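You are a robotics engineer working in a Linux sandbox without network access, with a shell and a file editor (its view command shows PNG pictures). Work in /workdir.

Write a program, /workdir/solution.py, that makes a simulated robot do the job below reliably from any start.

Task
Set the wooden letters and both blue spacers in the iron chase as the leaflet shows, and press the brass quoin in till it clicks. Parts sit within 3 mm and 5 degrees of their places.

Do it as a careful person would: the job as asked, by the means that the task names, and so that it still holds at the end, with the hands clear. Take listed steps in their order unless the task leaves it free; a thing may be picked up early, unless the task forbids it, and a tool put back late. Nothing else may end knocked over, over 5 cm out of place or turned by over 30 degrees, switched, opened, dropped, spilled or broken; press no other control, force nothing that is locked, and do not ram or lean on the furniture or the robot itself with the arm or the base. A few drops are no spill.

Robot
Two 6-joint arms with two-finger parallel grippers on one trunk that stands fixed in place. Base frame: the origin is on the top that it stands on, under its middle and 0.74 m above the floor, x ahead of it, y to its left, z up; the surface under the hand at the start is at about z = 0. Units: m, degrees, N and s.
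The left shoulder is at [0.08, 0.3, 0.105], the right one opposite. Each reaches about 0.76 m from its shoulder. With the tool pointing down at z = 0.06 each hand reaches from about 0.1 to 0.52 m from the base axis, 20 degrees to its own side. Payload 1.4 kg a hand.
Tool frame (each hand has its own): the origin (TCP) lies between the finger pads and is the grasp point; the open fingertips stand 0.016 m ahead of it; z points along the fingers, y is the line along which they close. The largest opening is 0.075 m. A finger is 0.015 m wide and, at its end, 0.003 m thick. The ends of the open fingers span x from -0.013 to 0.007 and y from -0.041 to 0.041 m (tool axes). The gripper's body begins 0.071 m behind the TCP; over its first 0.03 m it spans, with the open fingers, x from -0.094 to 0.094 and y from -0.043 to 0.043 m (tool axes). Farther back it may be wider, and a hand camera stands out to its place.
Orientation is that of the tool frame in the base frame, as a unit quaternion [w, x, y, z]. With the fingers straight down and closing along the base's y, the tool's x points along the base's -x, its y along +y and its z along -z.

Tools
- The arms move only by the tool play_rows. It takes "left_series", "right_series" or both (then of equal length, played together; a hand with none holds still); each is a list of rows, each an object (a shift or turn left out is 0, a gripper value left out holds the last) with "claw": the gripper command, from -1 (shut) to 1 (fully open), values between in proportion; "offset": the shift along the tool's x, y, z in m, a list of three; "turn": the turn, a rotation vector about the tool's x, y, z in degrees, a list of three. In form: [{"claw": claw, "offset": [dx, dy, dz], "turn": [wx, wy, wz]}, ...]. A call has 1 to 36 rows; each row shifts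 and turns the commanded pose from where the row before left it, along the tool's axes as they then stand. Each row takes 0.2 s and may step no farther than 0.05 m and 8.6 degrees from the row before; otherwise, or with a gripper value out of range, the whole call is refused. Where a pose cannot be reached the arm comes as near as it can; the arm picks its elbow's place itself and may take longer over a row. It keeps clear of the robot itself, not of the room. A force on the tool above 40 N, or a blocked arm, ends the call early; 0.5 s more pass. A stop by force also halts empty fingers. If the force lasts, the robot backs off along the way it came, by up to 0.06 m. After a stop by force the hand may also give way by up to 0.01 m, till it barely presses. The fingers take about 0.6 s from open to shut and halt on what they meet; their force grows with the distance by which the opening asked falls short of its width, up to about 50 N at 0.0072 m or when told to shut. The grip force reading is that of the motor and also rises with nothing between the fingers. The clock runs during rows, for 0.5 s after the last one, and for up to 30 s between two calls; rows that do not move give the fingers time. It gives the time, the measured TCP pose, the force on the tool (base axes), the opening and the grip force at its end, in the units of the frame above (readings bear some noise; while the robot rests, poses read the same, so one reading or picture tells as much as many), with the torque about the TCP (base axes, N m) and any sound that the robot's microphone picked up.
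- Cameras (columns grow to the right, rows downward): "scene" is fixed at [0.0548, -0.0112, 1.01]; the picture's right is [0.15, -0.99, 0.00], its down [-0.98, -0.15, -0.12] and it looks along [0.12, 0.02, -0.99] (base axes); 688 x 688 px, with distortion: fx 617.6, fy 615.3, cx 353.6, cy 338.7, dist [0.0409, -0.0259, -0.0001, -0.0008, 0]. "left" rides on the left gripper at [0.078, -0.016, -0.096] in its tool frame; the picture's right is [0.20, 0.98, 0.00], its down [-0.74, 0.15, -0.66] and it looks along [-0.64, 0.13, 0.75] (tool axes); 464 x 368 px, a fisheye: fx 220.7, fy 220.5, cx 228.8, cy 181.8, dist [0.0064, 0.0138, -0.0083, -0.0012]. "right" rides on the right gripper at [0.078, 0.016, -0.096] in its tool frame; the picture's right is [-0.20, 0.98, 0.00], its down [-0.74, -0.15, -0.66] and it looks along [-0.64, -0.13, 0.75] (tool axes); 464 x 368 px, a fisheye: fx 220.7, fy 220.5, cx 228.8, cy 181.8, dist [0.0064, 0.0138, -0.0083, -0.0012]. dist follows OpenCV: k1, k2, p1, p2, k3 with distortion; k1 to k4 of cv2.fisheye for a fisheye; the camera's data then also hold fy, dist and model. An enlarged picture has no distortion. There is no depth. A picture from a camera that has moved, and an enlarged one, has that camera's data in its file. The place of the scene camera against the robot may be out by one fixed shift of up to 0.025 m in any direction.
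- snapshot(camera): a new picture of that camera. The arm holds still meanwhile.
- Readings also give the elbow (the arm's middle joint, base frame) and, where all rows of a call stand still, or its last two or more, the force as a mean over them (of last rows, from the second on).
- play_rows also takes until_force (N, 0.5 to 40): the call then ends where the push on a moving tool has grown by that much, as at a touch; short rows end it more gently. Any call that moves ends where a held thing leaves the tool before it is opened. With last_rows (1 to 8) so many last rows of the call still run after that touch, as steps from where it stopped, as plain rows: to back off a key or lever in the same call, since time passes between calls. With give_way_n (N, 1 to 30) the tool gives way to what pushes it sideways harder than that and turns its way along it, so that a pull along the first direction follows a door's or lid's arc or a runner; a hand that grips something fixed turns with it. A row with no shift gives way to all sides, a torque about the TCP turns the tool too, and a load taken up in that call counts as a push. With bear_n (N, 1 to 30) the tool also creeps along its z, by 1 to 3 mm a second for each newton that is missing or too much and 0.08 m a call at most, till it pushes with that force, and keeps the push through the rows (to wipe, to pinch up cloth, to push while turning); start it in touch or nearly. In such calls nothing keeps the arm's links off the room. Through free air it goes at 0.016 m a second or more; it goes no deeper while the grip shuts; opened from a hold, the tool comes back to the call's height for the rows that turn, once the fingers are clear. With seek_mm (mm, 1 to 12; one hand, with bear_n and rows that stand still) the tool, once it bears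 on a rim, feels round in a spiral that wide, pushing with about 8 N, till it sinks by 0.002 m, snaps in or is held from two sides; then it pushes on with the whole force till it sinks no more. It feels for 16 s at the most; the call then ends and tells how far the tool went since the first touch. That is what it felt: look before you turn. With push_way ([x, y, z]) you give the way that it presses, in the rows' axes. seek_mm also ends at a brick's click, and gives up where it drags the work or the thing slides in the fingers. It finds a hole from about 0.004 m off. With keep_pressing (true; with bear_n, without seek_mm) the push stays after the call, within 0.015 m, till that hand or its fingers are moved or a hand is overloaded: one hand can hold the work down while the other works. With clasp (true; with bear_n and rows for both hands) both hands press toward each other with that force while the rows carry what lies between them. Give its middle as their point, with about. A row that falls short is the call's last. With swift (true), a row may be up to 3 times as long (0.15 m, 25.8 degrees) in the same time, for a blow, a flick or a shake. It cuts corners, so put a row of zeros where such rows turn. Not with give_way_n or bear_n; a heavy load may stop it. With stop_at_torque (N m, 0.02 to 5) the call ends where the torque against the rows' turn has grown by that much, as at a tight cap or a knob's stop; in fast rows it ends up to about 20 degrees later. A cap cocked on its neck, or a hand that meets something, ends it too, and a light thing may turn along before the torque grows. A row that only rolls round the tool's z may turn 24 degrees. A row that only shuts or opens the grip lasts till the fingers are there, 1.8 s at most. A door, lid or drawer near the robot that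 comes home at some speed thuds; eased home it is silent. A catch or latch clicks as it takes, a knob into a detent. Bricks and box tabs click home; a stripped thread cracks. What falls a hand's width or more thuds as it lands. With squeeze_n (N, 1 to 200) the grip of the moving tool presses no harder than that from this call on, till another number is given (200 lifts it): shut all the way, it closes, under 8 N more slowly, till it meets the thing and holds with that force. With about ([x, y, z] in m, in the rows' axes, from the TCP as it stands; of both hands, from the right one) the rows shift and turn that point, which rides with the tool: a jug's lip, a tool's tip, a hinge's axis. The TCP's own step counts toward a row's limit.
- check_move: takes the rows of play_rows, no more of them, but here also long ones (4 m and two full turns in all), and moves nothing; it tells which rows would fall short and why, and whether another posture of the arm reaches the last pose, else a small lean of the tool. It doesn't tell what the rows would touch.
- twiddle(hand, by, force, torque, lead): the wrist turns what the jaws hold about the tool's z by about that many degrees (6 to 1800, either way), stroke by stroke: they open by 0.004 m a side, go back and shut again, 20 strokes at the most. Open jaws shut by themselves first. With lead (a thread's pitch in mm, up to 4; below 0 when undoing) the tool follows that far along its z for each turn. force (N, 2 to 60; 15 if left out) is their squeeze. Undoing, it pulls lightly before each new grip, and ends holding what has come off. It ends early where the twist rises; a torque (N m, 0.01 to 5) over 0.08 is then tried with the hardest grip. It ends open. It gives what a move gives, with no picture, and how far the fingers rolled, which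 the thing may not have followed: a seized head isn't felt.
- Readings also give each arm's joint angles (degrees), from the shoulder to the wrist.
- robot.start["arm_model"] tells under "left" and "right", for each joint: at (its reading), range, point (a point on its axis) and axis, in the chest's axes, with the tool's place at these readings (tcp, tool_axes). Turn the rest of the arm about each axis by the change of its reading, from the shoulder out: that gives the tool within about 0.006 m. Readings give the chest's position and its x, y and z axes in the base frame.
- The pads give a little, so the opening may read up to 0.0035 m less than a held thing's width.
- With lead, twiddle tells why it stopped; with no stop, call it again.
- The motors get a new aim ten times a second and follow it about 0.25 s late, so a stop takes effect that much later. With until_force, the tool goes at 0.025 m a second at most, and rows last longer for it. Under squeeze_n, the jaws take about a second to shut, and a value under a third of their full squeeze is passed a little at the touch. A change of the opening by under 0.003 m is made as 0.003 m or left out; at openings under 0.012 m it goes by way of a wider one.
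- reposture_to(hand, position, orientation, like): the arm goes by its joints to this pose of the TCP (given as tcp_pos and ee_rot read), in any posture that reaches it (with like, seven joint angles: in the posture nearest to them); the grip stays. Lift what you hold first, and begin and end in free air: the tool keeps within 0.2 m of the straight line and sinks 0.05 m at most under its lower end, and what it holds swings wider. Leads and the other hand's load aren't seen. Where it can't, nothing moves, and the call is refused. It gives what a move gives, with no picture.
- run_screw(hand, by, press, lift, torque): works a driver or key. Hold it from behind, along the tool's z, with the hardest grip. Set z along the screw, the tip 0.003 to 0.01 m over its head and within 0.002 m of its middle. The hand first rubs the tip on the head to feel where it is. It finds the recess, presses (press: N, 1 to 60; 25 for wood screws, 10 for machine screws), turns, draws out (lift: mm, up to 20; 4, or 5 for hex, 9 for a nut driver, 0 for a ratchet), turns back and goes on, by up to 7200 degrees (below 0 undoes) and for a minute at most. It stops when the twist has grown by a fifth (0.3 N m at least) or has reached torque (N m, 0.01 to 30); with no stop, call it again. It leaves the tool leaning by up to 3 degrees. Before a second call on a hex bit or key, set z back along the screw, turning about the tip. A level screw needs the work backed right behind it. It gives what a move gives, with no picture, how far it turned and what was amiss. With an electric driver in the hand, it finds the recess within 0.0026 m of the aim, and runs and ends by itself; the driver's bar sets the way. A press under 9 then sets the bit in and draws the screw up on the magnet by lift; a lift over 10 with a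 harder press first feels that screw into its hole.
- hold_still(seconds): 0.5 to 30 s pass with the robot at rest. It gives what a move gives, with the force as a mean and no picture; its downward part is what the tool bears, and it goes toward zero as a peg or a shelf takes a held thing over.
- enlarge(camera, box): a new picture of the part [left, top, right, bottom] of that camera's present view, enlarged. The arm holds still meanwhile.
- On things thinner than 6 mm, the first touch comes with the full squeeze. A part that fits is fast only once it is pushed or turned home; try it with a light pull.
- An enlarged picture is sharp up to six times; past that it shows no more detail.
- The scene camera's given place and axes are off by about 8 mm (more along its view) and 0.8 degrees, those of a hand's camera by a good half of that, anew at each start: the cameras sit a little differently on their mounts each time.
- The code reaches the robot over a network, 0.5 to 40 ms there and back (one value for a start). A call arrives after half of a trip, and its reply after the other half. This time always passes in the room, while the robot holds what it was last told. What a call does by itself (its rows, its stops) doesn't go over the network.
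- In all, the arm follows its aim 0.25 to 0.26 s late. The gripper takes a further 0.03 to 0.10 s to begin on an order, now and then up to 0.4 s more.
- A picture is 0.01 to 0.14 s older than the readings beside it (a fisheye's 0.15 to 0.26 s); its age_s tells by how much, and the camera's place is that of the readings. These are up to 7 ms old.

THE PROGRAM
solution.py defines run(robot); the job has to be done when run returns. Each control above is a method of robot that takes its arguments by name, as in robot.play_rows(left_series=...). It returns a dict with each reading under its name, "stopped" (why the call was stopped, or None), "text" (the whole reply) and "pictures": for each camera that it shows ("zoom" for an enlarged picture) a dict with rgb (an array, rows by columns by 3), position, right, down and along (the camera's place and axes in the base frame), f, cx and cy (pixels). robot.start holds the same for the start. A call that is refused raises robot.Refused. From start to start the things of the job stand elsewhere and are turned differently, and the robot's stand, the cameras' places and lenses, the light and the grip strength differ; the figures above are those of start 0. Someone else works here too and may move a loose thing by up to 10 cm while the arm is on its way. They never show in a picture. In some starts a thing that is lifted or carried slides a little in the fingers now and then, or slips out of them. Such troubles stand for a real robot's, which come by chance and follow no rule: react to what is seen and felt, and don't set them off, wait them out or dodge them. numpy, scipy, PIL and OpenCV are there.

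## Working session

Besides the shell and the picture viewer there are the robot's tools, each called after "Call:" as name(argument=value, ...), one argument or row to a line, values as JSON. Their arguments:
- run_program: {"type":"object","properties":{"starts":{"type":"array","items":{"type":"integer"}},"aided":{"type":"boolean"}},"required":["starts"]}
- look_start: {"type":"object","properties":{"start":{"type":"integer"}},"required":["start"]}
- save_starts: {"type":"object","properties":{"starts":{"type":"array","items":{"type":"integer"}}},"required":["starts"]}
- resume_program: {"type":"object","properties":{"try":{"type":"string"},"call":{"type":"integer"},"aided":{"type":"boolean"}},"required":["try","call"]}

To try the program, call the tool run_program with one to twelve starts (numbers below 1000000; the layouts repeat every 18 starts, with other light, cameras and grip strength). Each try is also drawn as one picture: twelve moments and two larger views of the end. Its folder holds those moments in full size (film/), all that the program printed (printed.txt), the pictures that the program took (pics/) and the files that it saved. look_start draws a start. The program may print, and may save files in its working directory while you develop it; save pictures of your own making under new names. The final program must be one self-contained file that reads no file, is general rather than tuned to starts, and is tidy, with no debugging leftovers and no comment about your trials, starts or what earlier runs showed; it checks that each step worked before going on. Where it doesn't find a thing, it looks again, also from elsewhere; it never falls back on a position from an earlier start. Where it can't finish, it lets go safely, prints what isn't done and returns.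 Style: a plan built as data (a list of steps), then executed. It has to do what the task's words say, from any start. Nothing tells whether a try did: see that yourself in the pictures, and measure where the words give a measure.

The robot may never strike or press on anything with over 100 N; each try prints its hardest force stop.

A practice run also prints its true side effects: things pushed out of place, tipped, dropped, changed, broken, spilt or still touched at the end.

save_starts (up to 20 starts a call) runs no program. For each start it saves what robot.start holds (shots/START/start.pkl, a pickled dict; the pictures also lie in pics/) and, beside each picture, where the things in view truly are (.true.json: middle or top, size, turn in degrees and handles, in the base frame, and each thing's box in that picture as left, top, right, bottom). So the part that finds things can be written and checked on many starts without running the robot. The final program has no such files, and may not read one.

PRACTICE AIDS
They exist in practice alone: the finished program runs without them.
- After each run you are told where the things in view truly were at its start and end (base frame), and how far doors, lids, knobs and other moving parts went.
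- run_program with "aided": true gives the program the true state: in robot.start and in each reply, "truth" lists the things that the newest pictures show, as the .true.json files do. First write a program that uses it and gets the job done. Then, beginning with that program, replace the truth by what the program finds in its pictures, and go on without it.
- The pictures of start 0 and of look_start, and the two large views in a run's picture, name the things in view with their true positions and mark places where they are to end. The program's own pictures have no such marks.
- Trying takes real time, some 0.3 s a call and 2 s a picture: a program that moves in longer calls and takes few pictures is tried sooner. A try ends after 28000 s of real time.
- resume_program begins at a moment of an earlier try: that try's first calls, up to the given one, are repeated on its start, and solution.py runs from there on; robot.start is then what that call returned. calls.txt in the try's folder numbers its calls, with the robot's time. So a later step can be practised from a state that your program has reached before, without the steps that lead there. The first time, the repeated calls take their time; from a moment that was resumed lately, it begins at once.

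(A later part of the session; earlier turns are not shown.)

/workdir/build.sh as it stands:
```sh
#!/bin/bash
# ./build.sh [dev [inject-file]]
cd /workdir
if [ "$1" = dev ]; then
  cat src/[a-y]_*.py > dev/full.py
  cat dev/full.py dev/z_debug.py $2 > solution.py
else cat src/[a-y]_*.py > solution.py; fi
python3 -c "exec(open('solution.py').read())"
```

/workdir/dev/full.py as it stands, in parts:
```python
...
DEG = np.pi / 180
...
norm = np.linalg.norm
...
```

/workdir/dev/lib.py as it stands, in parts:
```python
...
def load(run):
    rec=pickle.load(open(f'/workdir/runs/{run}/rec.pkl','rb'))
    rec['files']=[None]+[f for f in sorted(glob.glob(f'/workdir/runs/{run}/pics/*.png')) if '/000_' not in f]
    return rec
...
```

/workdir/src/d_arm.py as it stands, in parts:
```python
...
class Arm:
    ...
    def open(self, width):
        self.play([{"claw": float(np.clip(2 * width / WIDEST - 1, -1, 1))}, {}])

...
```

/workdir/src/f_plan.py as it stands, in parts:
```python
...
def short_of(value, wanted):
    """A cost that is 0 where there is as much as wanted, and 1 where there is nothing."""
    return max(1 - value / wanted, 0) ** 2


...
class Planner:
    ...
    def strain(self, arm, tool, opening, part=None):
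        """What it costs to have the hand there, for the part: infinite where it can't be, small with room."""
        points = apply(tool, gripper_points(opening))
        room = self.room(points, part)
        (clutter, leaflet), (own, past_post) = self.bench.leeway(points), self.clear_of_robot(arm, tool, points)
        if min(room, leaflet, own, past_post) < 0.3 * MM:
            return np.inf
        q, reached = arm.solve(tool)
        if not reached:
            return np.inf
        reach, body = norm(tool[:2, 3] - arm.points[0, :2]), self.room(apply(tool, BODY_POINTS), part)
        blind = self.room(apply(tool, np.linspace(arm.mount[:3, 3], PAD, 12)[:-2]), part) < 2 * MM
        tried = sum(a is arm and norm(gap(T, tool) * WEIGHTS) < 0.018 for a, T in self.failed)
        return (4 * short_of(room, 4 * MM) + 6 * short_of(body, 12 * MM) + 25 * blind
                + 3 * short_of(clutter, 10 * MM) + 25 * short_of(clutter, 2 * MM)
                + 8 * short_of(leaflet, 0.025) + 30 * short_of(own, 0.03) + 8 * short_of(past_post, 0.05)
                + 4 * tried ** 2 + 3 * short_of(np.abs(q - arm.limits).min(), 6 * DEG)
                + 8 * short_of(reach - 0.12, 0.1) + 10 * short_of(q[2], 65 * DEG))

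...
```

Call:
run_program(
  starts=[27,29,30,33],
  aided=true,
)

```text
start 27: the program ran to its end; ended at 603 s after 400 calls; force stops 0; side effects: none; picture: runs/033_start27/film.png
truly, at the start (base frame, m): blue spacer middle [0.407, -0.009, 0.01], turned -130.0 degrees; letter e block middle [0.129, -0.082, 0.012], turned -138.0 degrees; letter l block middle [0.177, 0.086, 0.012], turned 10.0 degrees; letter i block middle [0.091, 0.127, 0.012], turned 146.0 degrees; letter g block middle [0.336, 0.226, 0.012], turned -170.0 degrees; letter a block middle [0.359, 0.119, 0.012], turned 126.0 degrees; letter r block middle [0.229, -0.219, 0.012], turned 150.0 degrees; letter f block middle [0.2, 0.007, 0.012], turned -19.0 degrees; blue spacer middle [0.174, -0.155, 0.01], turned -173.0 degrees; spring quoin middle [0.26, -0.317, 0.01], turned -19.0 degrees; paper fence middle [0.427, 0.36, 0.008], turned -90.0 degrees; thumb nut middle [0.342, 0.355, 0.008], turned -90.0 degrees; bearing block middle [0.348, 0.42, 0.018], turned -88.0 degrees; bearing cap middle [0.442, 0.42, 0.008], turned -93.0 degrees; thumb nut middle [0.257, 0.355, 0.008], turned -90.0 degrees; bearing block middle [0.256, 0.42, 0.018], turned -92.0 degrees
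truly, at the end (base frame, m): blue spacer middle [0.277, 0.128, 0.016], turned -90.0 degrees; letter e block middle [0.277, 0.106, 0.018], turned -90.0 degrees; letter l block middle [0.277, 0.085, 0.018], turned -90.0 degrees; letter i block middle [0.277, 0.065, 0.018], turned -89.0 degrees; letter g block middle [0.336, 0.226, 0.012], turned -170.0 degrees; letter a block middle [0.359, 0.119, 0.012], turned 126.0 degrees; letter r block middle [0.229, -0.219, 0.012], turned 150.0 degrees; letter f block middle [0.2, 0.007, 0.012], turned -19.0 degrees; blue spacer middle [0.17, -0.243, 0.01], turned -173.0 degrees; spring quoin middle [0.26, -0.317, 0.01], turned -19.0 degrees; bearing block middle [0.256, 0.48, 0.018], turned -92.0 degrees; bearing block middle [0.256, 0.42, 0.018], turned -92.0 degrees; bearing block middle [0.348, 0.42, 0.018], turned -88.0 degrees; thumb nut middle [0.257, 0.355, 0.008], turned -90.0 degrees; thumb nut middle [0.342, 0.355, 0.008], turned -90.0 degrees; bearing cap middle [0.442, 0.42, 0.008], turned -93.0 degrees
set the spacer in place 1: the spacer is not where it was
set the E in place 2: the E has shifted in the fingers
set the I in place 4: the I has shifted in the fingers
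set the G in place 5: enough
Not done: set the G in place 5, set the A in place 6, set the R in place 7, set the F in place 8, set the spacer in place 9, set the quoin in place 10

start 29: the program ran to its end; ended at 622 s after 437 calls; force stops 0; side effects: none; picture: runs/033_start29/film.png
truly, at the start (base frame, m): blue spacer middle [0.185, 0.051, 0.01], turned 34.0 degrees; letter e block middle [0.203, 0.117, 0.012], turned 74.0 degrees; letter l block middle [0.141, -0.189, 0.012], turned -159.0 degrees; letter i block middle [0.421, 0.094, 0.012], turned -134.0 degrees; letter g block middle [0.366, 0.128, 0.012], turned -21.0 degrees; letter a block middle [0.226, -0.191, 0.012], turned 160.0 degrees; letter r block middle [0.149, -0.081, 0.012], turned 34.0 degrees; letter f block middle [0.378, 0.226, 0.012], turned -173.0 degrees; blue spacer middle [0.312, -0.212, 0.01], turned 157.0 degrees; spring quoin middle [0.288, -0.367, 0.01], turned -46.0 degrees; paper fence middle [0.427, 0.31, 0.008], turned -90.0 degrees; thumb nut middle [0.342, 0.305, 0.008], turned -90.0 degrees; bearing block middle [0.348, 0.37, 0.018], turned -88.0 degrees; bearing cap middle [0.442, 0.37, 0.008], turned -93.0 degrees; bearing block middle [0.348, 0.43, 0.018], turned -88.0 degrees; thumb nut middle [0.257, 0.305, 0.008], turned -90.0 degrees
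truly, at the end (base frame, m): blue spacer middle [0.277, 0.078, 0.016], turned -90.0 degrees; letter e block middle [0.277, 0.056, 0.018], turned -90.0 degrees; letter l block middle [0.277, 0.035, 0.018], turned -91.0 degrees; letter i block middle [0.277, 0.016, 0.018], turned -91.0 degrees; letter g block middle [0.366, 0.128, 0.012], turned -21.0 degrees; letter a block middle [0.224, -0.189, 0.012], turned 162.0 degrees; letter r block middle [0.149, -0.081, 0.012], turned 34.0 degrees; letter f block middle [0.378, 0.226, 0.012], turned -173.0 degrees; blue spacer middle [0.104, 0.116, 0.01], turned -56.0 degrees; spring quoin middle [0.288, -0.367, 0.01], turned -46.0 degrees; bearing block middle [0.256, 0.43, 0.018], turned -92.0 degrees; bearing block middle [0.256, 0.37, 0.018], turned -92.0 degrees; bearing block middle [0.348, 0.43, 0.018], turned -88.0 degrees; bearing block middle [0.348, 0.37, 0.018], turned -88.0 degrees; thumb nut middle [0.257, 0.305, 0.008], turned -90.0 degrees; bearing cap middle [0.442, 0.43, 0.008], turned -93.0 degrees
set the spacer in place 1: the right arm stopped: out of reach
set the E in place 2: the right arm stopped: out of reach
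set the E in place 2: the E is not where it was
set the L in place 3: the right arm stopped: out of reach
set the L in place 3: the L has shifted in the fingers
set the I in place 4: the I has shifted in the fingers
stand back: the left arm stopped: stopped in row 1 (left hand): the held thing left the tool; the commanded pose is now the measured one
set the G in place 5: enough
Not done: set the G in place 5, set the A in place 6, set the R in place 7, set the F in place 8, set the spacer in place 9, set the quoin in place 10

start 30: the program ran to its end; ended at 627 s after 419 calls; force stops 0; side effects: none; picture: runs/033_start30/film.png
truly, at the start (base frame, m): blue spacer middle [0.311, 0.173, 0.01], turned 34.0 degrees; letter e block middle [0.298, 0.028, 0.012], turned 117.0 degrees; letter l block middle [0.132, -0.049, 0.012], turned -42.0 degrees; letter i block middle [0.173, -0.187, 0.012], turned -16.0 degrees; letter g block middle [0.39, 0.216, 0.012], turned 75.0 degrees; letter a block middle [0.276, 0.337, 0.012], turned -30.0 degrees; letter r block middle [0.375, 0.07, 0.012], turned -176.0 degrees; letter f block middle [0.279, 0.276, 0.012], turned -37.0 degrees; blue spacer middle [0.321, -0.173, 0.01], turned -157.0 degrees; spring quoin middle [0.334, -0.052, 0.01], turned 74.0 degrees; paper fence middle [0.377, 0.41, 0.008], turned -90.0 degrees; thumb nut middle [0.292, 0.405, 0.008], turned -90.0 degrees; bearing cap middle [0.392, 0.47, 0.008], turned -93.0 degrees; bearing block middle [0.298, 0.47, 0.018], turned -88.0 degrees; leaflet middle [0.559, 0.119, 0.133], turned -97.0 degrees; thumb nut middle [0.207, 0.405, 0.008], turned -90.0 degrees
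truly, at the end (base frame, m): blue spacer middle [0.105, 0.068, 0.01], turned -156.0 degrees; letter e block middle [0.227, 0.156, 0.018], turned -90.0 degrees; letter l block middle [0.227, 0.135, 0.018], turned -90.0 degrees; letter i block middle [0.227, 0.115, 0.018], turned -90.0 degrees; letter g block middle [0.39, 0.216, 0.012], turned 75.0 degrees; letter a block middle [0.276, 0.337, 0.012], turned -30.0 degrees; letter r block middle [0.375, 0.07, 0.012], turned -176.0 degrees; letter f block middle [0.279, 0.276, 0.012], turned -37.0 degrees; blue spacer middle [0.227, 0.178, 0.016], turned -90.0 degrees; spring quoin middle [0.334, -0.052, 0.01], turned 74.0 degrees; bearing block middle [0.206, 0.53, 0.018], turned -92.0 degrees; bearing block middle [0.206, 0.47, 0.018], turned -92.0 degrees; bearing block middle [0.298, 0.53, 0.018], turned -88.0 degrees; bearing block middle [0.298, 0.47, 0.018], turned -88.0 degrees; thumb nut middle [0.207, 0.405, 0.008], turned -90.0 degrees; thumb nut middle [0.292, 0.405, 0.008], turned -90.0 degrees
set the spacer in place 1: the left arm stopped: out of reach
set the E in place 2: the E has shifted in the fingers
set the L in place 3: the L has shifted in the fingers
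set the I in place 4: the I has shifted in the fingers
stand back: the right arm stopped: stopped in row 9 (right hand): the held thing left the tool; the commanded pose is now the measured one
set the G in place 5: enough
Not done: set the G in place 5, set the A in place 6, set the R in place 7, set the F in place 8, set the spacer in place 9, set the quoin in place 10

start 33: the program ran to its end; ended at 762 s after 509 calls; force stops 0; side effects: none; picture: runs/033_start33/film.png
truly, at the start (base frame, m): blue spacer middle [0.113, 0.165, 0.01], turned -111.0 degrees; letter e block middle [0.183, 0.025, 0.012], turned -86.0 degrees; letter l block middle [0.378, -0.138, 0.012], turned 58.0 degrees; letter i block middle [0.366, 0.061, 0.012], turned 87.0 degrees; letter g block middle [0.217, 0.212, 0.012], turned 31.0 degrees; letter a block middle [0.408, 0.245, 0.012], turned -111.0 degrees; letter r block middle [0.422, 0.034, 0.012], turned -124.0 degrees; letter f block middle [0.352, 0.005, 0.012], turned -120.0 degrees; blue spacer middle [0.206, -0.106, 0.01], turned 56.0 degrees; spring quoin middle [0.261, -0.195, 0.01], turned 161.0 degrees; paper fence middle [0.427, 0.36, 0.008], turned -90.0 degrees; thumb nut middle [0.342, 0.355, 0.008], turned -90.0 degrees; bearing block middle [0.348, 0.42, 0.018], turned -88.0 degrees; bearing cap middle [0.442, 0.42, 0.008], turned -93.0 degrees; thumb nut middle [0.257, 0.355, 0.008], turned -90.0 degrees; bearing block middle [0.256, 0.42, 0.018], turned -92.0 degrees
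truly, at the end (base frame, m): blue spacer middle [0.097, 0.081, 0.01], turned -74.0 degrees; letter e block middle [0.277, 0.106, 0.018], turned -91.0 degrees; letter l block middle [0.277, 0.085, 0.018], turned -91.0 degrees; letter i block middle [0.277, 0.065, 0.018], turned 90.0 degrees; letter g block middle [0.217, 0.212, 0.012], turned 31.0 degrees; letter a block middle [0.408, 0.245, 0.012], turned -111.0 degrees; letter r block middle [0.422, 0.034, 0.012], turned -124.0 degrees; letter f block middle [0.352, 0.005, 0.012], turned -120.0 degrees; blue spacer middle [0.277, 0.128, 0.016], turned 90.0 degrees; spring quoin middle [0.261, -0.195, 0.01], turned 161.0 degrees; bearing block middle [0.256, 0.48, 0.018], turned -92.0 degrees; bearing block middle [0.256, 0.42, 0.018], turned -92.0 degrees; bearing block middle [0.348, 0.48, 0.018], turned -88.0 degrees; bearing block middle [0.348, 0.42, 0.018], turned -88.0 degrees; thumb nut middle [0.257, 0.355, 0.008], turned -90.0 degrees; thumb nut middle [0.342, 0.355, 0.008], turned -90.0 degrees
set the spacer in place 1: the left arm stopped: out of reach
set the L in place 3: the L is not where it was
set the I in place 4: the fingers did not close on the I
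set the G in place 5: enough
Not done: set the G in place 5, set the A in place 6, set the R in place 7, set the F in place 8, set the spacer in place 9, set the quoin in place 10
```

```bash
cd /workdir && for d in runs/033_start*; do echo "== $d $(grep -c check_move $d/calls.txt) $(grep -c CHECK $d/dbg.txt)"; grep -h CHECK $d/dbg.txt | sed -E 's/^\[[^]]*\]//; s/row [0-9]+//; s/short by.*//' | sort | uniq -c; grep -hE "PLAN.*stopover|REFUSED|END" $d/dbg.txt | sed -E 's/ up \[.*//; s/ +/ /g' | cut -c1-130; done; ./build.sh dev
```

```text
== runs/033_start27 69 0
[152 242.5 p64] PLAN 1 E stopover left cost 0.14 0.0 w 22 from [111.82 -93.14 0. ] 99 to [182. -98. 0.] 0
[257 398.4 p96] PLAN 2 L stopover left cost 49.87 18.93 w 36 from [ 128.99 -193.69 0. ] 12 to [ 158. -108. 0.] 0
[400 603.0 p145] END 540 215 MB 189
== runs/033_start29 67 0
[178 248.6 p64] PLAN 1 E stopover left cost 0.01 0.0 w 22 from [188.29 -7.19 0. ] 113 to [192. -2. 0.] 0
[297 405.8 p104] PLAN 2 L stopover right cost 65.93 18.23 w 36 from [ 162.05 -299.25 0. ] 174 to [ 98. -118. 0.] -150
[312 434.8 p108] PLAN 2 L stopover right cost 72.61 21.74 w 36 from [ 161.74 -299.63 0. ] 175 to [380. -40. 0.] 120
[437 622.0 p152] END 456 85 MB 188
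== runs/033_start30 64 0
[233 372.1 p85] PLAN 2 L stopover right cost 0.56 0.0 w 20 from [121.96 -39.47 0. ] 168 to [160. -88. 0.] -120
[343 528.7 p117] PLAN 3 I stopover left cost 0.08 0.0 w 12 from [ 134.52 -110.82 0. ] 105 to [ 174. -104. 0.] 60
[419 626.9 p147] END 497 140 MB 196
== runs/033_start33 85 7
      7  CHECK left hand would fall short: ro (: the arm would meet the robot's body; 
[182 246.2 p67] PLAN 1 E stopover right cost 53.77 18.93 w 22 from [ 46.57 156.13 0. ] 3 to [188. 100. 0.] 0
[262 394.5 p95] PLAN 2 L stopover right cost 0.43 0.0 w 20 from [ 404.94 -156.69 0. ] 47 to [198. -96. 0.] 30
[376 567.5 p135] PLAN 3 I stopover left cost 31.98 0.0 w 36 from [358.5 70.59 5.9 ] -129 to [203. -92.66 5.9 ] -60
[431 664.1 p152] PLAN 3 I stopover right cost 14.59 8.26 w 36 from [203.59 -95.18 5.9 ] -60 to [200. 34. 0.] -120
[509 761.4 p179] END 552 151 MB 232
```

Call:
run_program(
  starts=[42,43,44,45,46,47],
  aided=true,
)

```text
start 42: the program ran to its end; ended at 1060 s after 750 calls; force stops 0; side effects: none; picture: runs/034_start42/film.png
truly, at the start (base frame, m): blue spacer middle [0.388, 0.019, 0.01], turned 19.0 degrees; letter e block middle [0.233, -0.163, 0.012], turned 48.0 degrees; letter l block middle [0.324, 0.196, 0.012], turned -38.0 degrees; letter i block middle [0.355, -0.108, 0.012], turned -151.0 degrees; letter g block middle [0.399, 0.111, 0.012], turned -71.0 degrees; letter a block middle [0.171, -0.015, 0.012], turned -23.0 degrees; letter r block middle [0.29, -0.207, 0.012], turned 70.0 degrees; letter f block middle [0.373, 0.281, 0.012], turned 19.0 degrees; blue spacer middle [0.44, -0.072, 0.01], turned 82.0 degrees; spring quoin middle [0.28, -0.27, 0.01], turned -164.0 degrees; paper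 fence middle [0.427, 0.36, 0.008], turned -90.0 degrees; thumb nut middle [0.342, 0.355, 0.008], turned -90.0 degrees; bearing block middle [0.348, 0.42, 0.018], turned -88.0 degrees; bearing cap middle [0.442, 0.42, 0.008], turned -93.0 degrees; thumb nut middle [0.257, 0.355, 0.008], turned -90.0 degrees; bearing block middle [0.256, 0.42, 0.018], turned -92.0 degrees
truly, at the end (base frame, m): blue spacer middle [0.277, 0.128, 0.016], turned -90.0 degrees; letter e block middle [0.277, 0.106, 0.018], turned -90.0 degrees; letter l block middle [0.277, 0.086, 0.018], turned -90.0 degrees; letter i block middle [0.277, 0.07, 0.018], turned -90.0 degrees; letter g block middle [0.277, 0.05, 0.018], turned -90.0 degrees; letter a block middle [0.277, 0.022, 0.018], turned -90.0 degrees; letter r block middle [0.277, -0.005, 0.018], turned -90.0 degrees; letter f block middle [0.277, -0.026, 0.018], turned -90.0 degrees; blue spacer middle [0.277, -0.046, 0.016], turned 90.0 degrees; spring quoin middle [0.277, -0.069, 0.016], turned -90.0 degrees; bearing block middle [0.256, 0.42, 0.018], turned -92.0 degrees; bearing block middle [0.348, 0.42, 0.018], turned -88.0 degrees; thumb nut middle [0.257, 0.355, 0.008], turned -90.0 degrees; thumb nut middle [0.342, 0.355, 0.008], turned -90.0 degrees; bearing cap middle [0.442, 0.42, 0.008], turned -93.0 degrees; paper fence middle [0.427, 0.36, 0.008], turned -90.0 degrees
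set the R in place 7: the R is not where it was
set the quoin in place 10: the right arm stopped: stopped in row 7 (right hand): the held thing left the tool; the commanded pose is now the measured one
set the quoin in place 10: the right arm stopped: stopped in row 8 (right hand): the held thing left the tool; the commanded pose is now the measured one
set the quoin in place 10: the quoin has shifted in the fingers
Done.

start 43: the program ran to its end; ended at 613 s after 461 calls; force stops 0; side effects: none; picture: runs/034_start43/film.png
truly, at the start (base frame, m): blue spacer middle [0.302, 0.012, 0.01], turned -76.0 degrees; letter e block middle [0.276, 0.255, 0.012], turned -119.0 degrees; letter l block middle [0.273, -0.299, 0.012], turned -76.0 degrees; letter i block middle [0.335, 0.341, 0.012], turned 131.0 degrees; letter g block middle [0.396, 0.244, 0.012], turned 114.0 degrees; letter a block middle [0.343, -0.182, 0.012], turned 48.0 degrees; letter r block middle [0.353, 0.157, 0.012], turned -6.0 degrees; letter f block middle [0.389, 0.071, 0.012], turned 158.0 degrees; blue spacer middle [0.361, 0.017, 0.01], turned 116.0 degrees; spring quoin middle [0.288, -0.108, 0.01], turned -111.0 degrees; paper fence middle [0.377, 0.41, 0.008], turned -90.0 degrees; thumb nut middle [0.292, 0.405, 0.008], turned -90.0 degrees; bearing cap middle [0.392, 0.47, 0.008], turned -93.0 degrees; bearing block middle [0.298, 0.47, 0.018], turned -88.0 degrees; thumb nut middle [0.207, 0.405, 0.008], turned -90.0 degrees; bearing cap middle [0.392, 0.53, 0.008], turned -93.0 degrees
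truly, at the end (base frame, m): blue spacer middle [0.227, 0.178, 0.016], turned -90.0 degrees; letter e block middle [0.227, 0.156, 0.018], turned -90.0 degrees; letter l block middle [0.227, 0.136, 0.018], turned -90.0 degrees; letter i block middle [0.227, 0.12, 0.018], turned 90.0 degrees; letter g block middle [0.227, 0.1, 0.018], turned -90.0 degrees; letter a block middle [0.227, 0.072, 0.018], turned -90.0 degrees; letter r block middle [0.227, 0.045, 0.018], turned -90.0 degrees; letter f block middle [0.227, 0.024, 0.018], turned -90.0 degrees; blue spacer middle [0.227, 0.004, 0.016], turned 90.0 degrees; spring quoin middle [0.227, -0.019, 0.016], turned -90.0 degrees; bearing block middle [0.298, 0.47, 0.018], turned -88.0 degrees; thumb nut middle [0.207, 0.405, 0.008], turned -90.0 degrees; thumb nut middle [0.292, 0.405, 0.008], turned -90.0 degrees; bearing cap middle [0.392, 0.47, 0.008], turned -93.0 degrees; paper fence middle [0.377, 0.41, 0.008], turned -90.0 degrees; leaflet middle [0.591, 0.68, 0.133], turned -90.0 degrees
Done.

start 44: the program ran to its end; ended at 703 s after 525 calls; force stops 0; side effects: none; picture: runs/034_start44/film.png
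truly, at the start (base frame, m): blue spacer middle [0.088, 0.1, 0.01], turned 138.0 degrees; letter e block middle [0.458, 0.308, 0.012], turned 72.0 degrees; letter l block middle [0.381, -0.203, 0.012], turned 80.0 degrees; letter i block middle [0.193, -0.084, 0.012], turned 30.0 degrees; letter g block middle [0.341, 0.187, 0.012], turned -44.0 degrees; letter a block middle [0.194, 0.168, 0.012], turned 129.0 degrees; letter r block middle [0.198, -0.022, 0.012], turned 111.0 degrees; letter f block middle [0.263, 0.223, 0.012], turned 135.0 degrees; blue spacer middle [0.262, -0.197, 0.01], turned 6.0 degrees; spring quoin middle [0.377, -0.297, 0.01], turned -20.0 degrees; paper fence middle [0.427, 0.36, 0.008], turned -90.0 degrees; thumb nut middle [0.342, 0.355, 0.008], turned -90.0 degrees; bearing block middle [0.348, 0.42, 0.018], turned -88.0 degrees; bearing cap middle [0.442, 0.42, 0.008], turned -93.0 degrees; thumb nut middle [0.257, 0.355, 0.008], turned -90.0 degrees; bearing block middle [0.256, 0.42, 0.018], turned -92.0 degrees
truly, at the end (base frame, m): blue spacer middle [0.277, 0.128, 0.016], turned 90.0 degrees; letter e block middle [0.277, 0.106, 0.018], turned -90.0 degrees; letter l block middle [0.277, 0.086, 0.018], turned -90.0 degrees; letter i block middle [0.277, 0.07, 0.018], turned -90.0 degrees; letter g block middle [0.277, 0.05, 0.018], turned -90.0 degrees; letter a block middle [0.277, 0.022, 0.018], turned -90.0 degrees; letter r block middle [0.277, -0.005, 0.018], turned -90.0 degrees; letter f block middle [0.277, -0.027, 0.018], turned -90.0 degrees; blue spacer middle [0.277, -0.047, 0.016], turned 90.0 degrees; spring quoin middle [0.277, -0.069, 0.016], turned 89.0 degrees; bearing block middle [0.256, 0.48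, 0.018], turned -92.0 degrees; bearing block middle [0.256, 0.42, 0.018], turned -92.0 degrees; bearing block middle [0.348, 0.48, 0.018], turned -88.0 degrees; bearing block middle [0.348, 0.42, 0.018], turned -88.0 degrees; thumb nut middle [0.257, 0.355, 0.008], turned -90.0 degrees; thumb nut middle [0.342, 0.355, 0.008], turned -90.0 degrees
Done.

start 45: the program ran to its end; ended at 707 s after 537 calls; force stops 0; side effects: none; picture: runs/034_start45/film.png
truly, at the start (base frame, m): blue spacer middle [0.407, -0.009, 0.01], turned -130.0 degrees; letter e block middle [0.129, -0.082, 0.012], turned -138.0 degrees; letter l block middle [0.177, 0.086, 0.012], turned 10.0 degrees; letter i block middle [0.091, 0.127, 0.012], turned 146.0 degrees; letter g block middle [0.336, 0.226, 0.012], turned -170.0 degrees; letter a block middle [0.359, 0.119, 0.012], turned 126.0 degrees; letter r block middle [0.229, -0.219, 0.012], turned 150.0 degrees; letter f block middle [0.2, 0.007, 0.012], turned -19.0 degrees; blue spacer middle [0.174, -0.155, 0.01], turned -173.0 degrees; spring quoin middle [0.26, -0.317, 0.01], turned -19.0 degrees; paper fence middle [0.427, 0.36, 0.008], turned -90.0 degrees; thumb nut middle [0.342, 0.355, 0.008], turned -90.0 degrees; bearing block middle [0.348, 0.42, 0.018], turned -88.0 degrees; bearing cap middle [0.442, 0.42, 0.008], turned -93.0 degrees; thumb nut middle [0.257, 0.355, 0.008], turned -90.0 degrees; bearing block middle [0.256, 0.42, 0.018], turned -92.0 degrees
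truly, at the end (base frame, m): blue spacer middle [0.277, 0.128, 0.016], turned -90.0 degrees; letter e block middle [0.277, 0.106, 0.018], turned -90.0 degrees; letter l block middle [0.277, 0.086, 0.018], turned -90.0 degrees; letter i block middle [0.277, 0.07, 0.018], turned 90.0 degrees; letter g block middle [0.277, 0.05, 0.018], turned -90.0 degrees; letter a block middle [0.277, 0.022, 0.018], turned -90.0 degrees; letter r block middle [0.277, -0.005, 0.018], turned -90.0 degrees; letter f block middle [0.277, -0.026, 0.018], turned -90.0 degrees; blue spacer middle [0.277, -0.046, 0.016], turned -90.0 degrees; spring quoin middle [0.277, -0.069, 0.016], turned -89.0 degrees; bearing block middle [0.256, 0.48, 0.018], turned -92.0 degrees; bearing block middle [0.256, 0.42, 0.018], turned -92.0 degrees; bearing block middle [0.348, 0.48, 0.018], turned -88.0 degrees; bearing block middle [0.348, 0.42, 0.018], turned -88.0 degrees; thumb nut middle [0.257, 0.355, 0.008], turned -90.0 degrees; thumb nut middle [0.342, 0.355, 0.008], turned -90.0 degrees
set the quoin in place 10: the right arm stopped: stopped in row 7 (right hand): the held thing left the tool; the commanded pose is now the measured one
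Done.

start 46: the program ran to its end; ended at 605 s after 453 calls; force stops 0; side effects: none; picture: runs/034_start46/film.png
truly, at the start (base frame, m): blue spacer middle [0.312, 0.128, 0.01], turned -25.0 degrees; letter e block middle [0.109, -0.062, 0.012], turned -56.0 degrees; letter l block middle [0.374, -0.214, 0.012], turned -173.0 degrees; letter i block middle [0.216, -0.201, 0.012], turned 148.0 degrees; letter g block middle [0.374, 0.215, 0.012], turned -51.0 degrees; letter a block middle [0.177, 0.15, 0.012], turned 10.0 degrees; letter r block middle [0.354, -0.071, 0.012], turned 154.0 degrees; letter f block middle [0.176, -0.081, 0.012], turned -155.0 degrees; blue spacer middle [0.282, -0.025, 0.01], turned 109.0 degrees; spring quoin middle [0.165, -0.201, 0.01], turned -134.0 degrees; paper fence middle [0.377, 0.31, 0.008], turned -90.0 degrees; bearing cap middle [0.392, 0.37, 0.008], turned -93.0 degrees; thumb nut middle [0.292, 0.305, 0.008], turned -90.0 degrees; bearing block middle [0.298, 0.37, 0.018], turned -88.0 degrees; bearing cap middle [0.392, 0.43, 0.008], turned -93.0 degrees; bearing block middle [0.298, 0.43, 0.018], turned -88.0 degrees
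truly, at the end (base frame, m): blue spacer middle [0.227, 0.078, 0.016], turned -90.0 degrees; letter e block middle [0.227, 0.056, 0.018], turned -90.0 degrees; letter l block middle [0.227, 0.036, 0.018], turned -90.0 degrees; letter i block middle [0.227, 0.02, 0.018], turned 90.0 degrees; letter g block middle [0.227, 0.0, 0.018], turned -90.0 degrees; letter a block middle [0.227, -0.028, 0.018], turned -90.0 degrees; letter r block middle [0.227, -0.055, 0.018], turned -90.0 degrees; letter f block middle [0.227, -0.076, 0.018], turned -90.0 degrees; blue spacer middle [0.227, -0.096, 0.016], turned 90.0 degrees; spring quoin middle [0.227, -0.119, 0.016], turned -90.0 degrees; bearing block middle [0.206, 0.43, 0.018], turned -92.0 degrees; bearing block middle [0.298, 0.43, 0.018], turned -88.0 degrees; bearing block middle [0.206, 0.37, 0.018], turned -92.0 degrees; bearing block middle [0.298, 0.37, 0.018], turned -88.0 degrees; thumb nut middle [0.207, 0.305, 0.008], turned -90.0 degrees; bearing cap middle [0.392, 0.43, 0.008], turned -93.0 degrees
set the quoin in place 10: the left hand did not get to its place
Done.

start 47: the program ran to its end; ended at 701 s after 539 calls; force stops 0; side effects: none; picture: runs/034_start47/film.png
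truly, at the start (base frame, m): blue spacer middle [0.185, 0.051, 0.01], turned 34.0 degrees; letter e block middle [0.203, 0.117, 0.012], turned 74.0 degrees; letter l block middle [0.141, -0.189, 0.012], turned -159.0 degrees; letter i block middle [0.421, 0.094, 0.012], turned -134.0 degrees; letter g block middle [0.366, 0.128, 0.012], turned -21.0 degrees; letter a block middle [0.226, -0.191, 0.012], turned 160.0 degrees; letter r block middle [0.149, -0.081, 0.012], turned 34.0 degrees; letter f block middle [0.378, 0.226, 0.012], turned -173.0 degrees; blue spacer middle [0.312, -0.212, 0.01], turned 157.0 degrees; spring quoin middle [0.288, -0.367, 0.01], turned -46.0 degrees; paper fence middle [0.427, 0.31, 0.008], turned -90.0 degrees; thumb nut middle [0.342, 0.305, 0.008], turned -90.0 degrees; bearing block middle [0.348, 0.37, 0.018], turned -88.0 degrees; bearing cap middle [0.442, 0.37, 0.008], turned -93.0 degrees; bearing block middle [0.348, 0.43, 0.018], turned -88.0 degrees; thumb nut middle [0.257, 0.305, 0.008], turned -90.0 degrees
truly, at the end (base frame, m): blue spacer middle [0.277, 0.078, 0.016], turned -90.0 degrees; letter e block middle [0.277, 0.056, 0.018], turned -90.0 degrees; letter l block middle [0.277, 0.036, 0.018], turned -90.0 degrees; letter i block middle [0.277, 0.02, 0.018], turned -90.0 degrees; letter g block middle [0.277, 0.0, 0.018], turned -90.0 degrees; letter a block middle [0.277, -0.028, 0.018], turned -90.0 degrees; letter r block middle [0.277, -0.055, 0.018], turned -90.0 degrees; letter f block middle [0.277, -0.076, 0.018], turned -90.0 degrees; blue spacer middle [0.277, -0.096, 0.016], turned -90.0 degrees; spring quoin middle [0.277, -0.119, 0.016], turned 90.0 degrees; bearing block middle [0.256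, 0.43, 0.018], turned -92.0 degrees; bearing block middle [0.256, 0.37, 0.018], turned -92.0 degrees; bearing block middle [0.348, 0.43, 0.018], turned -88.0 degrees; bearing block middle [0.348, 0.37, 0.018], turned -88.0 degrees; thumb nut middle [0.257, 0.305, 0.008], turned -90.0 degrees; bearing cap middle [0.442, 0.43, 0.008], turned -93.0 degrees
Done.
```

```bash
cd /workdir && for d in runs/030_start20 runs/034_start42 runs/034_start45 runs/031_start22; do echo "== $d"; grep -B5 "NOTE.*left the tool" $d/dbg.txt | grep -v locate | sed -E 's/ +/ /g' | cut -c1-190; done; echo; grep -B14 "did not get to its place" runs/034_start46/dbg.txt | grep -v locate | sed -E 's/ +/ /g' | cut -c1-190
```

```text
== runs/030_start20
[183 271.9 p82] see G [ 0.01 0.12 0. 0. 0. -0.22]
[184 274.2 p82] go l [218.06 204.8 27.5 ] miss [ 0.23 0.21 -0.04 -0.1 0.12 0.34] F [-0.5, -0.9, 1.8]
[185 274.2 p83] see G [ 0.06 -0.04 0. 0. 0. -0.56]
[186 275.9 p83] open 0 35.0 53.0
[187 277.9 p83] NOTE play_rows stopped in row 8 (left hand): the held thing left the tool; the commanded pose is now the measured one ['stopped in row 8 (left hand): the held thing left the 
--
[413 626.7 p171] see quoin [-0.02 -0.03 0. 0. 0. 0.16]
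[414 628.9 p171] go r [ 275.18 -219.11 27.5 ] miss [-0.08 0.58 1.24 0.14 -0.08 0.02] F [-0.1, 0.5, 1.9]
[415 628.9 p172] see quoin [-0.03 0.02 0. 0. 0. -0.31]
[416 630.7 p172] open 0 35.3 52.1
[417 632.6 p172] NOTE play_rows stopped in row 7 (right hand): the held thing left the tool; the commanded pose is now the measured one ['stopped in row 7 (right hand): the held thing left t
== runs/034_start42
[417 543.0 p165] see quoin [ 0.27 -0.09 0. 0. 0. -0.67]
[418 545.3 p165] go r [ 271.41 -274.17 27.5 ] miss [-0.87 0.05 0.27 0.17 0.26 -0.01] F [0.0, 0.0, 2.2]
[419 545.3 p166] see quoin [ 0.2 -0.01 0. 0. 0. -0.19]
[420 546.5 p166] open 0 35.3 51.6
[421 548.4 p166] NOTE play_rows stopped in row 7 (right hand): the held thing left the tool; the commanded pose is now the measured one ['stopped in row 7 (right hand): the held thing left t
--
[465 610.4 p181] see quoin [ 0.1 -0.22 0. 0. 0. -0.84]
[466 612.7 p181] go r [ 180.27 -101.14 27.5 ] miss [ 0.46 -1.57 -1.21 -0.16 0.02 -0.14] F [-1.0, -0.6, 1.3]
[467 612.7 p182] see quoin [0.01 0.03 0. 0. 0. 0.01]
[468 614.0 p182] open 0 35.1 51.7
[469 615.9 p182] NOTE play_rows stopped in row 8 (right hand): the held thing left the tool; the commanded pose is now the measured one ['stopped in row 8 (right hand): the held thing left t
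== runs/034_start45
[432 567.0 p170] see quoin [ 0.04 -0.12 0. 0. 0. 0.82]
[433 569.2 p170] go r [ 275.53 -312.97 27.5 ] miss [ 1.32 0.03 0.56 0. -0.3 -0.08] F [-0.2, -0.8, 1.6]
[434 569.2 p171] see quoin [-0.05 -0.1 0. 0. 0. -0.03]
[435 570.5 p171] open 0 19.2 52.6
[436 572.3 p171] NOTE play_rows stopped in row 7 (right hand): the held thing left the tool; the commanded pose is now the measured one ['stopped in row 7 (right hand): the held thing left t
== runs/031_start22
[190 279.4 p93] see I [-0.07 0.02 0. 0. 0. -0.17]
[191 281.6 p93] go r [117.91 -85.04 27.5 ] miss [ 1.15 0.99 0.41 0.18 -0.2 0.18] F [-0.6, -0.3, 0.8]
[192 281.6 p94] see I [0.06 0.03 0. 0. 0. 0.09]
[193 283.4 p94] open 0 34.9 54.1
[194 285.3 p94] NOTE play_rows stopped in row 8 (right hand): the held thing left the tool; the commanded pose is now the measured one ['stopped in row 8 (right hand): the held thing left th

[382 500.0 p151] see quoin [ 1.11 -1.22 0. 0. 0. 0.86]
[383 502.4 p151] go l [ 158.3 -200.5 44.61] miss [ 1.91 -7.85 -2.7 -1.82 -1.58 0.01] F [-0.1, 3.4, -0.2]
[384 502.4 p152] see quoin [-0.09 -0.01 0. 0. 0. -0.1 ]
[385 504.9 p152] go l [ 158.21 -200.51 44.61] miss [ 1.85 -9.25 -4.69 -1.98 -1.56 0.04] F [-0.6, -0.3, 3.3]
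[386 504.9 p153] see quoin [-0.14 0.16 0. 0. 0. 0.06]
[387 507.3 p153] go l [ 158.07 -200.36 44.61] miss [ 1.97 -9.34 -6.18 -1.92 -1.55 -0.27] F [0.0, -3.8, 7.0]
[388 507.3 p154] see quoin [ 0.02 0.28 0. 0. 0. -0.13]
[389 509.9 p154] go l [ 158.1 -200.07 44.61] miss [ 1.96 -10.22 -3.66 -2.12 -1.65 -0.16] F [0.6, -2.8, 8.5]
[390 509.9 p155] see quoin [ 0.03 -0.04 0. 0. 0. 0.01]
[390 509.9 p155] TROUBLE the left hand did not get to its place
```

```bash
cd /workdir && grep -E "PLAN 9" runs/034_start46/dbg.txt | cut -c1-200; sed -n '/PLAN 9/,/TROUBLE/p' runs/034_start46/dbg.txt | grep locate | head -6 | cut -c1-120; python3 - <<'EOF'
exec(open('/workdir/dev/lib.py').read())
rec=load('034_start46')
for g in rec['glides']:
    if 378<=g['n']<=390:print(g['n'],'from',np.degrees(g['links0']),'to',np.degrees(g['q']),'aim-motors',np.degrees(g['aim']-g['motors']),'motors-q',np.degrees(g['motors']-g['q']),g['F'])
l=[l for l in rec['looks'] if l['n']==390][0];print(np.degrees(l['errors0'][9:15]))
EOF
```

```text
[377 487.1 p150] PLAN 9 quoin stopover left cost 7.55 1.16 w 20 from [ 160.48 -202.35    0.  ] 46 to [314. -34.   0.] 0 up [0. 0. 1.] [0. 0. 1.] t 2.7
[399 524.0 p158] PLAN 9 quoin direct right cost 5.57 0.56 w 36 from [ 176.73 -182.34    0.  ] 92 to [ 222.44 -123.16    6.  ] 90 up [0. 0. 1.] [0. 0. 1.] t 2.3
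[382 500.0 p151]   locate l 0.77 [-1.53  0.17 -0.61  0.05  0.23 -0.1 ]
[384 502.4 p152]   locate l 0.69 [-0.59 -0.07 -0.42  0.05  0.09 -0.07]
[386 504.9 p153]   locate l 0.69 [-0.23 -0.7   0.27 -0.15  0.04 -0.02]
[388 507.3 p154]   locate l 0.68 [-0.21 -0.51  1.41 -0.18 -0.08 -0.04]
[390 509.9 p155]   locate l 0.71 [-0.69  0.25 -0.45  0.12  0.08 -0.08]
[405 536.2 p159]   locate r 0.74 [ 1.02  2.26  0.09  0.55 -0.29  0.04]
379 from [-69.77   4.18  91.72  71.26  90.08   0.07] to [20.  5. 92. 72. 90.  0.] aim-motors [ 0.51  0.67  0.21  0.28 -0.1   0.29] motors-q [ 0.3  0.1  0.7  0.1 -0.8 -1.1] [-0.7, 0.0, -0.5]
381 from [20.07  5.02 92.68 72.04 89.28 -1.03] to [77.75 64.25 16.84 86.8  97.26 36.29] aim-motors [ 0.33  1.31 -1.07  0.96  0.77  0.87] motors-q [ 0.45 -0.05  0.36 -0.6  -0.06 -0.19] [-1.1, 2.4, -0.1]
383 from [77.97 64.12 17.22 86.14 97.12 36.03] to [77.97 69.55 12.75 86.14 98.76 37.22] aim-motors [ 0.1   4.19 -7.55  3.9   0.65  0.73] motors-q [ 0.13 -2.85  6.65 -3.84  0.14  0.08] [-0.1, 3.4, -0.2]
385 from [77.97 66.62 19.38 82.36 98.82 37.23] to [77.97 69.27 13.16 87.67 98.82 37.23] aim-motors [ 0.    5.31 -8.5   6.67  0.1   0.1 ] motors-q [ 0.13 -2.57  6.64 -5.97 -0.02 -0.03] [-0.6, -0.3, 3.3]
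387 from [77.97 66.62 19.78 81.76 98.82 37.23] to [77.97 68.72 14.36 87.22 98.82 37.04] aim-motors [ 0.    7.07 -9.2   7.68  0.   -0.36] motors-q [ 0.13 -2.92  7.34 -6.52 -0.02 -0.14] [0.0, -3.8, 7.0]
389 from [77.97 65.88 21.68 80.76 98.82 36.97] to [77.97 68.83 14.48 87.27 98.82 36.97] aim-motors [ 0.    6.37 -7.48  6.73  0.    0.  ] motors-q [ 0.13 -2.23  5.62 -5.57 -0.02 -0.07] [0.6, -2.8, 8.5]
[-0.07  0.35 -0.28 -0.64 -1.08 -3.32]
```

```bash
cd /workdir && python3 - <<'EOF'
exec(open('/workdir/dev/lib.py').read())
R=[]
for f in sorted(glob.glob('runs/02[6-9]*/rec.pkl')+glob.glob('runs/03*/rec.pkl')):
    for g in pickle.load(open(f,'rb'))['glides']:
        if g['q'][2]<50*DEG:R.append((np.degrees(g['aim'][2]),*np.degrees(g['motors']-g['q'])[1:4],norm(g['F'])))
R=np.array(R)
for a in range(0,50,5):
    k=(R[:,0]>=a)&(R[:,0]<a+5)
    if k.any():print(a,k.sum(),'mean',R[k,1:].mean(0),'max',np.abs(R[k,1:]).max(0))
EOF
```

```text
0 2 mean [-9.39 20.78 -8.69  7.47] max [10.97 21.16  9.75 13.01]
10 6 mean [-1.79  4.8  -3.87  4.38] max [2.92 7.34 6.52 8.97]
15 6 mean [-0.17 -0.4   0.01  2.41] max [2.09 4.9  2.54 2.95]
20 6 mean [ 0.2   0.2  -0.66  3.53] max [3.18 5.75 4.91 5.6 ]
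25 7 mean [ 0.08 -0.42  0.19  3.23] max [0.82 4.43 2.4  5.2 ]
30 19 mean [-0.13  0.33 -0.2   5.03] max [2.17 3.9  2.13 7.26]
35 26 mean [-0.17  0.13 -0.06  4.76] max [1.56 1.98 1.28 7.89]
40 40 mean [-0.02 -0.19  0.15  4.62] max [1.07 2.05 1.54 7.38]
45 58 mean [0.02 0.05 0.   4.2 ] max [1.   1.69 0.85 7.71]
```

```bash
cd /workdir && python3 - <<'EOF'
def sub(path, old, new):
    s = open(path).read()
    assert s.count(old) == 1, (path, old, s.count(old))
    open(path, 'w').write(s.replace(old, new))
sub('src/f_plan.py', "10 * short_of(q[2], 65 * DEG))", "10 * short_of(q[2], 65 * DEG) + 60 * short_of(q[2], 30 * DEG))")
EOF
./build.sh dev && awk 'length > 120 {print FILENAME": "FNR": "length}' src/*.py
```

```text
(no output)
```

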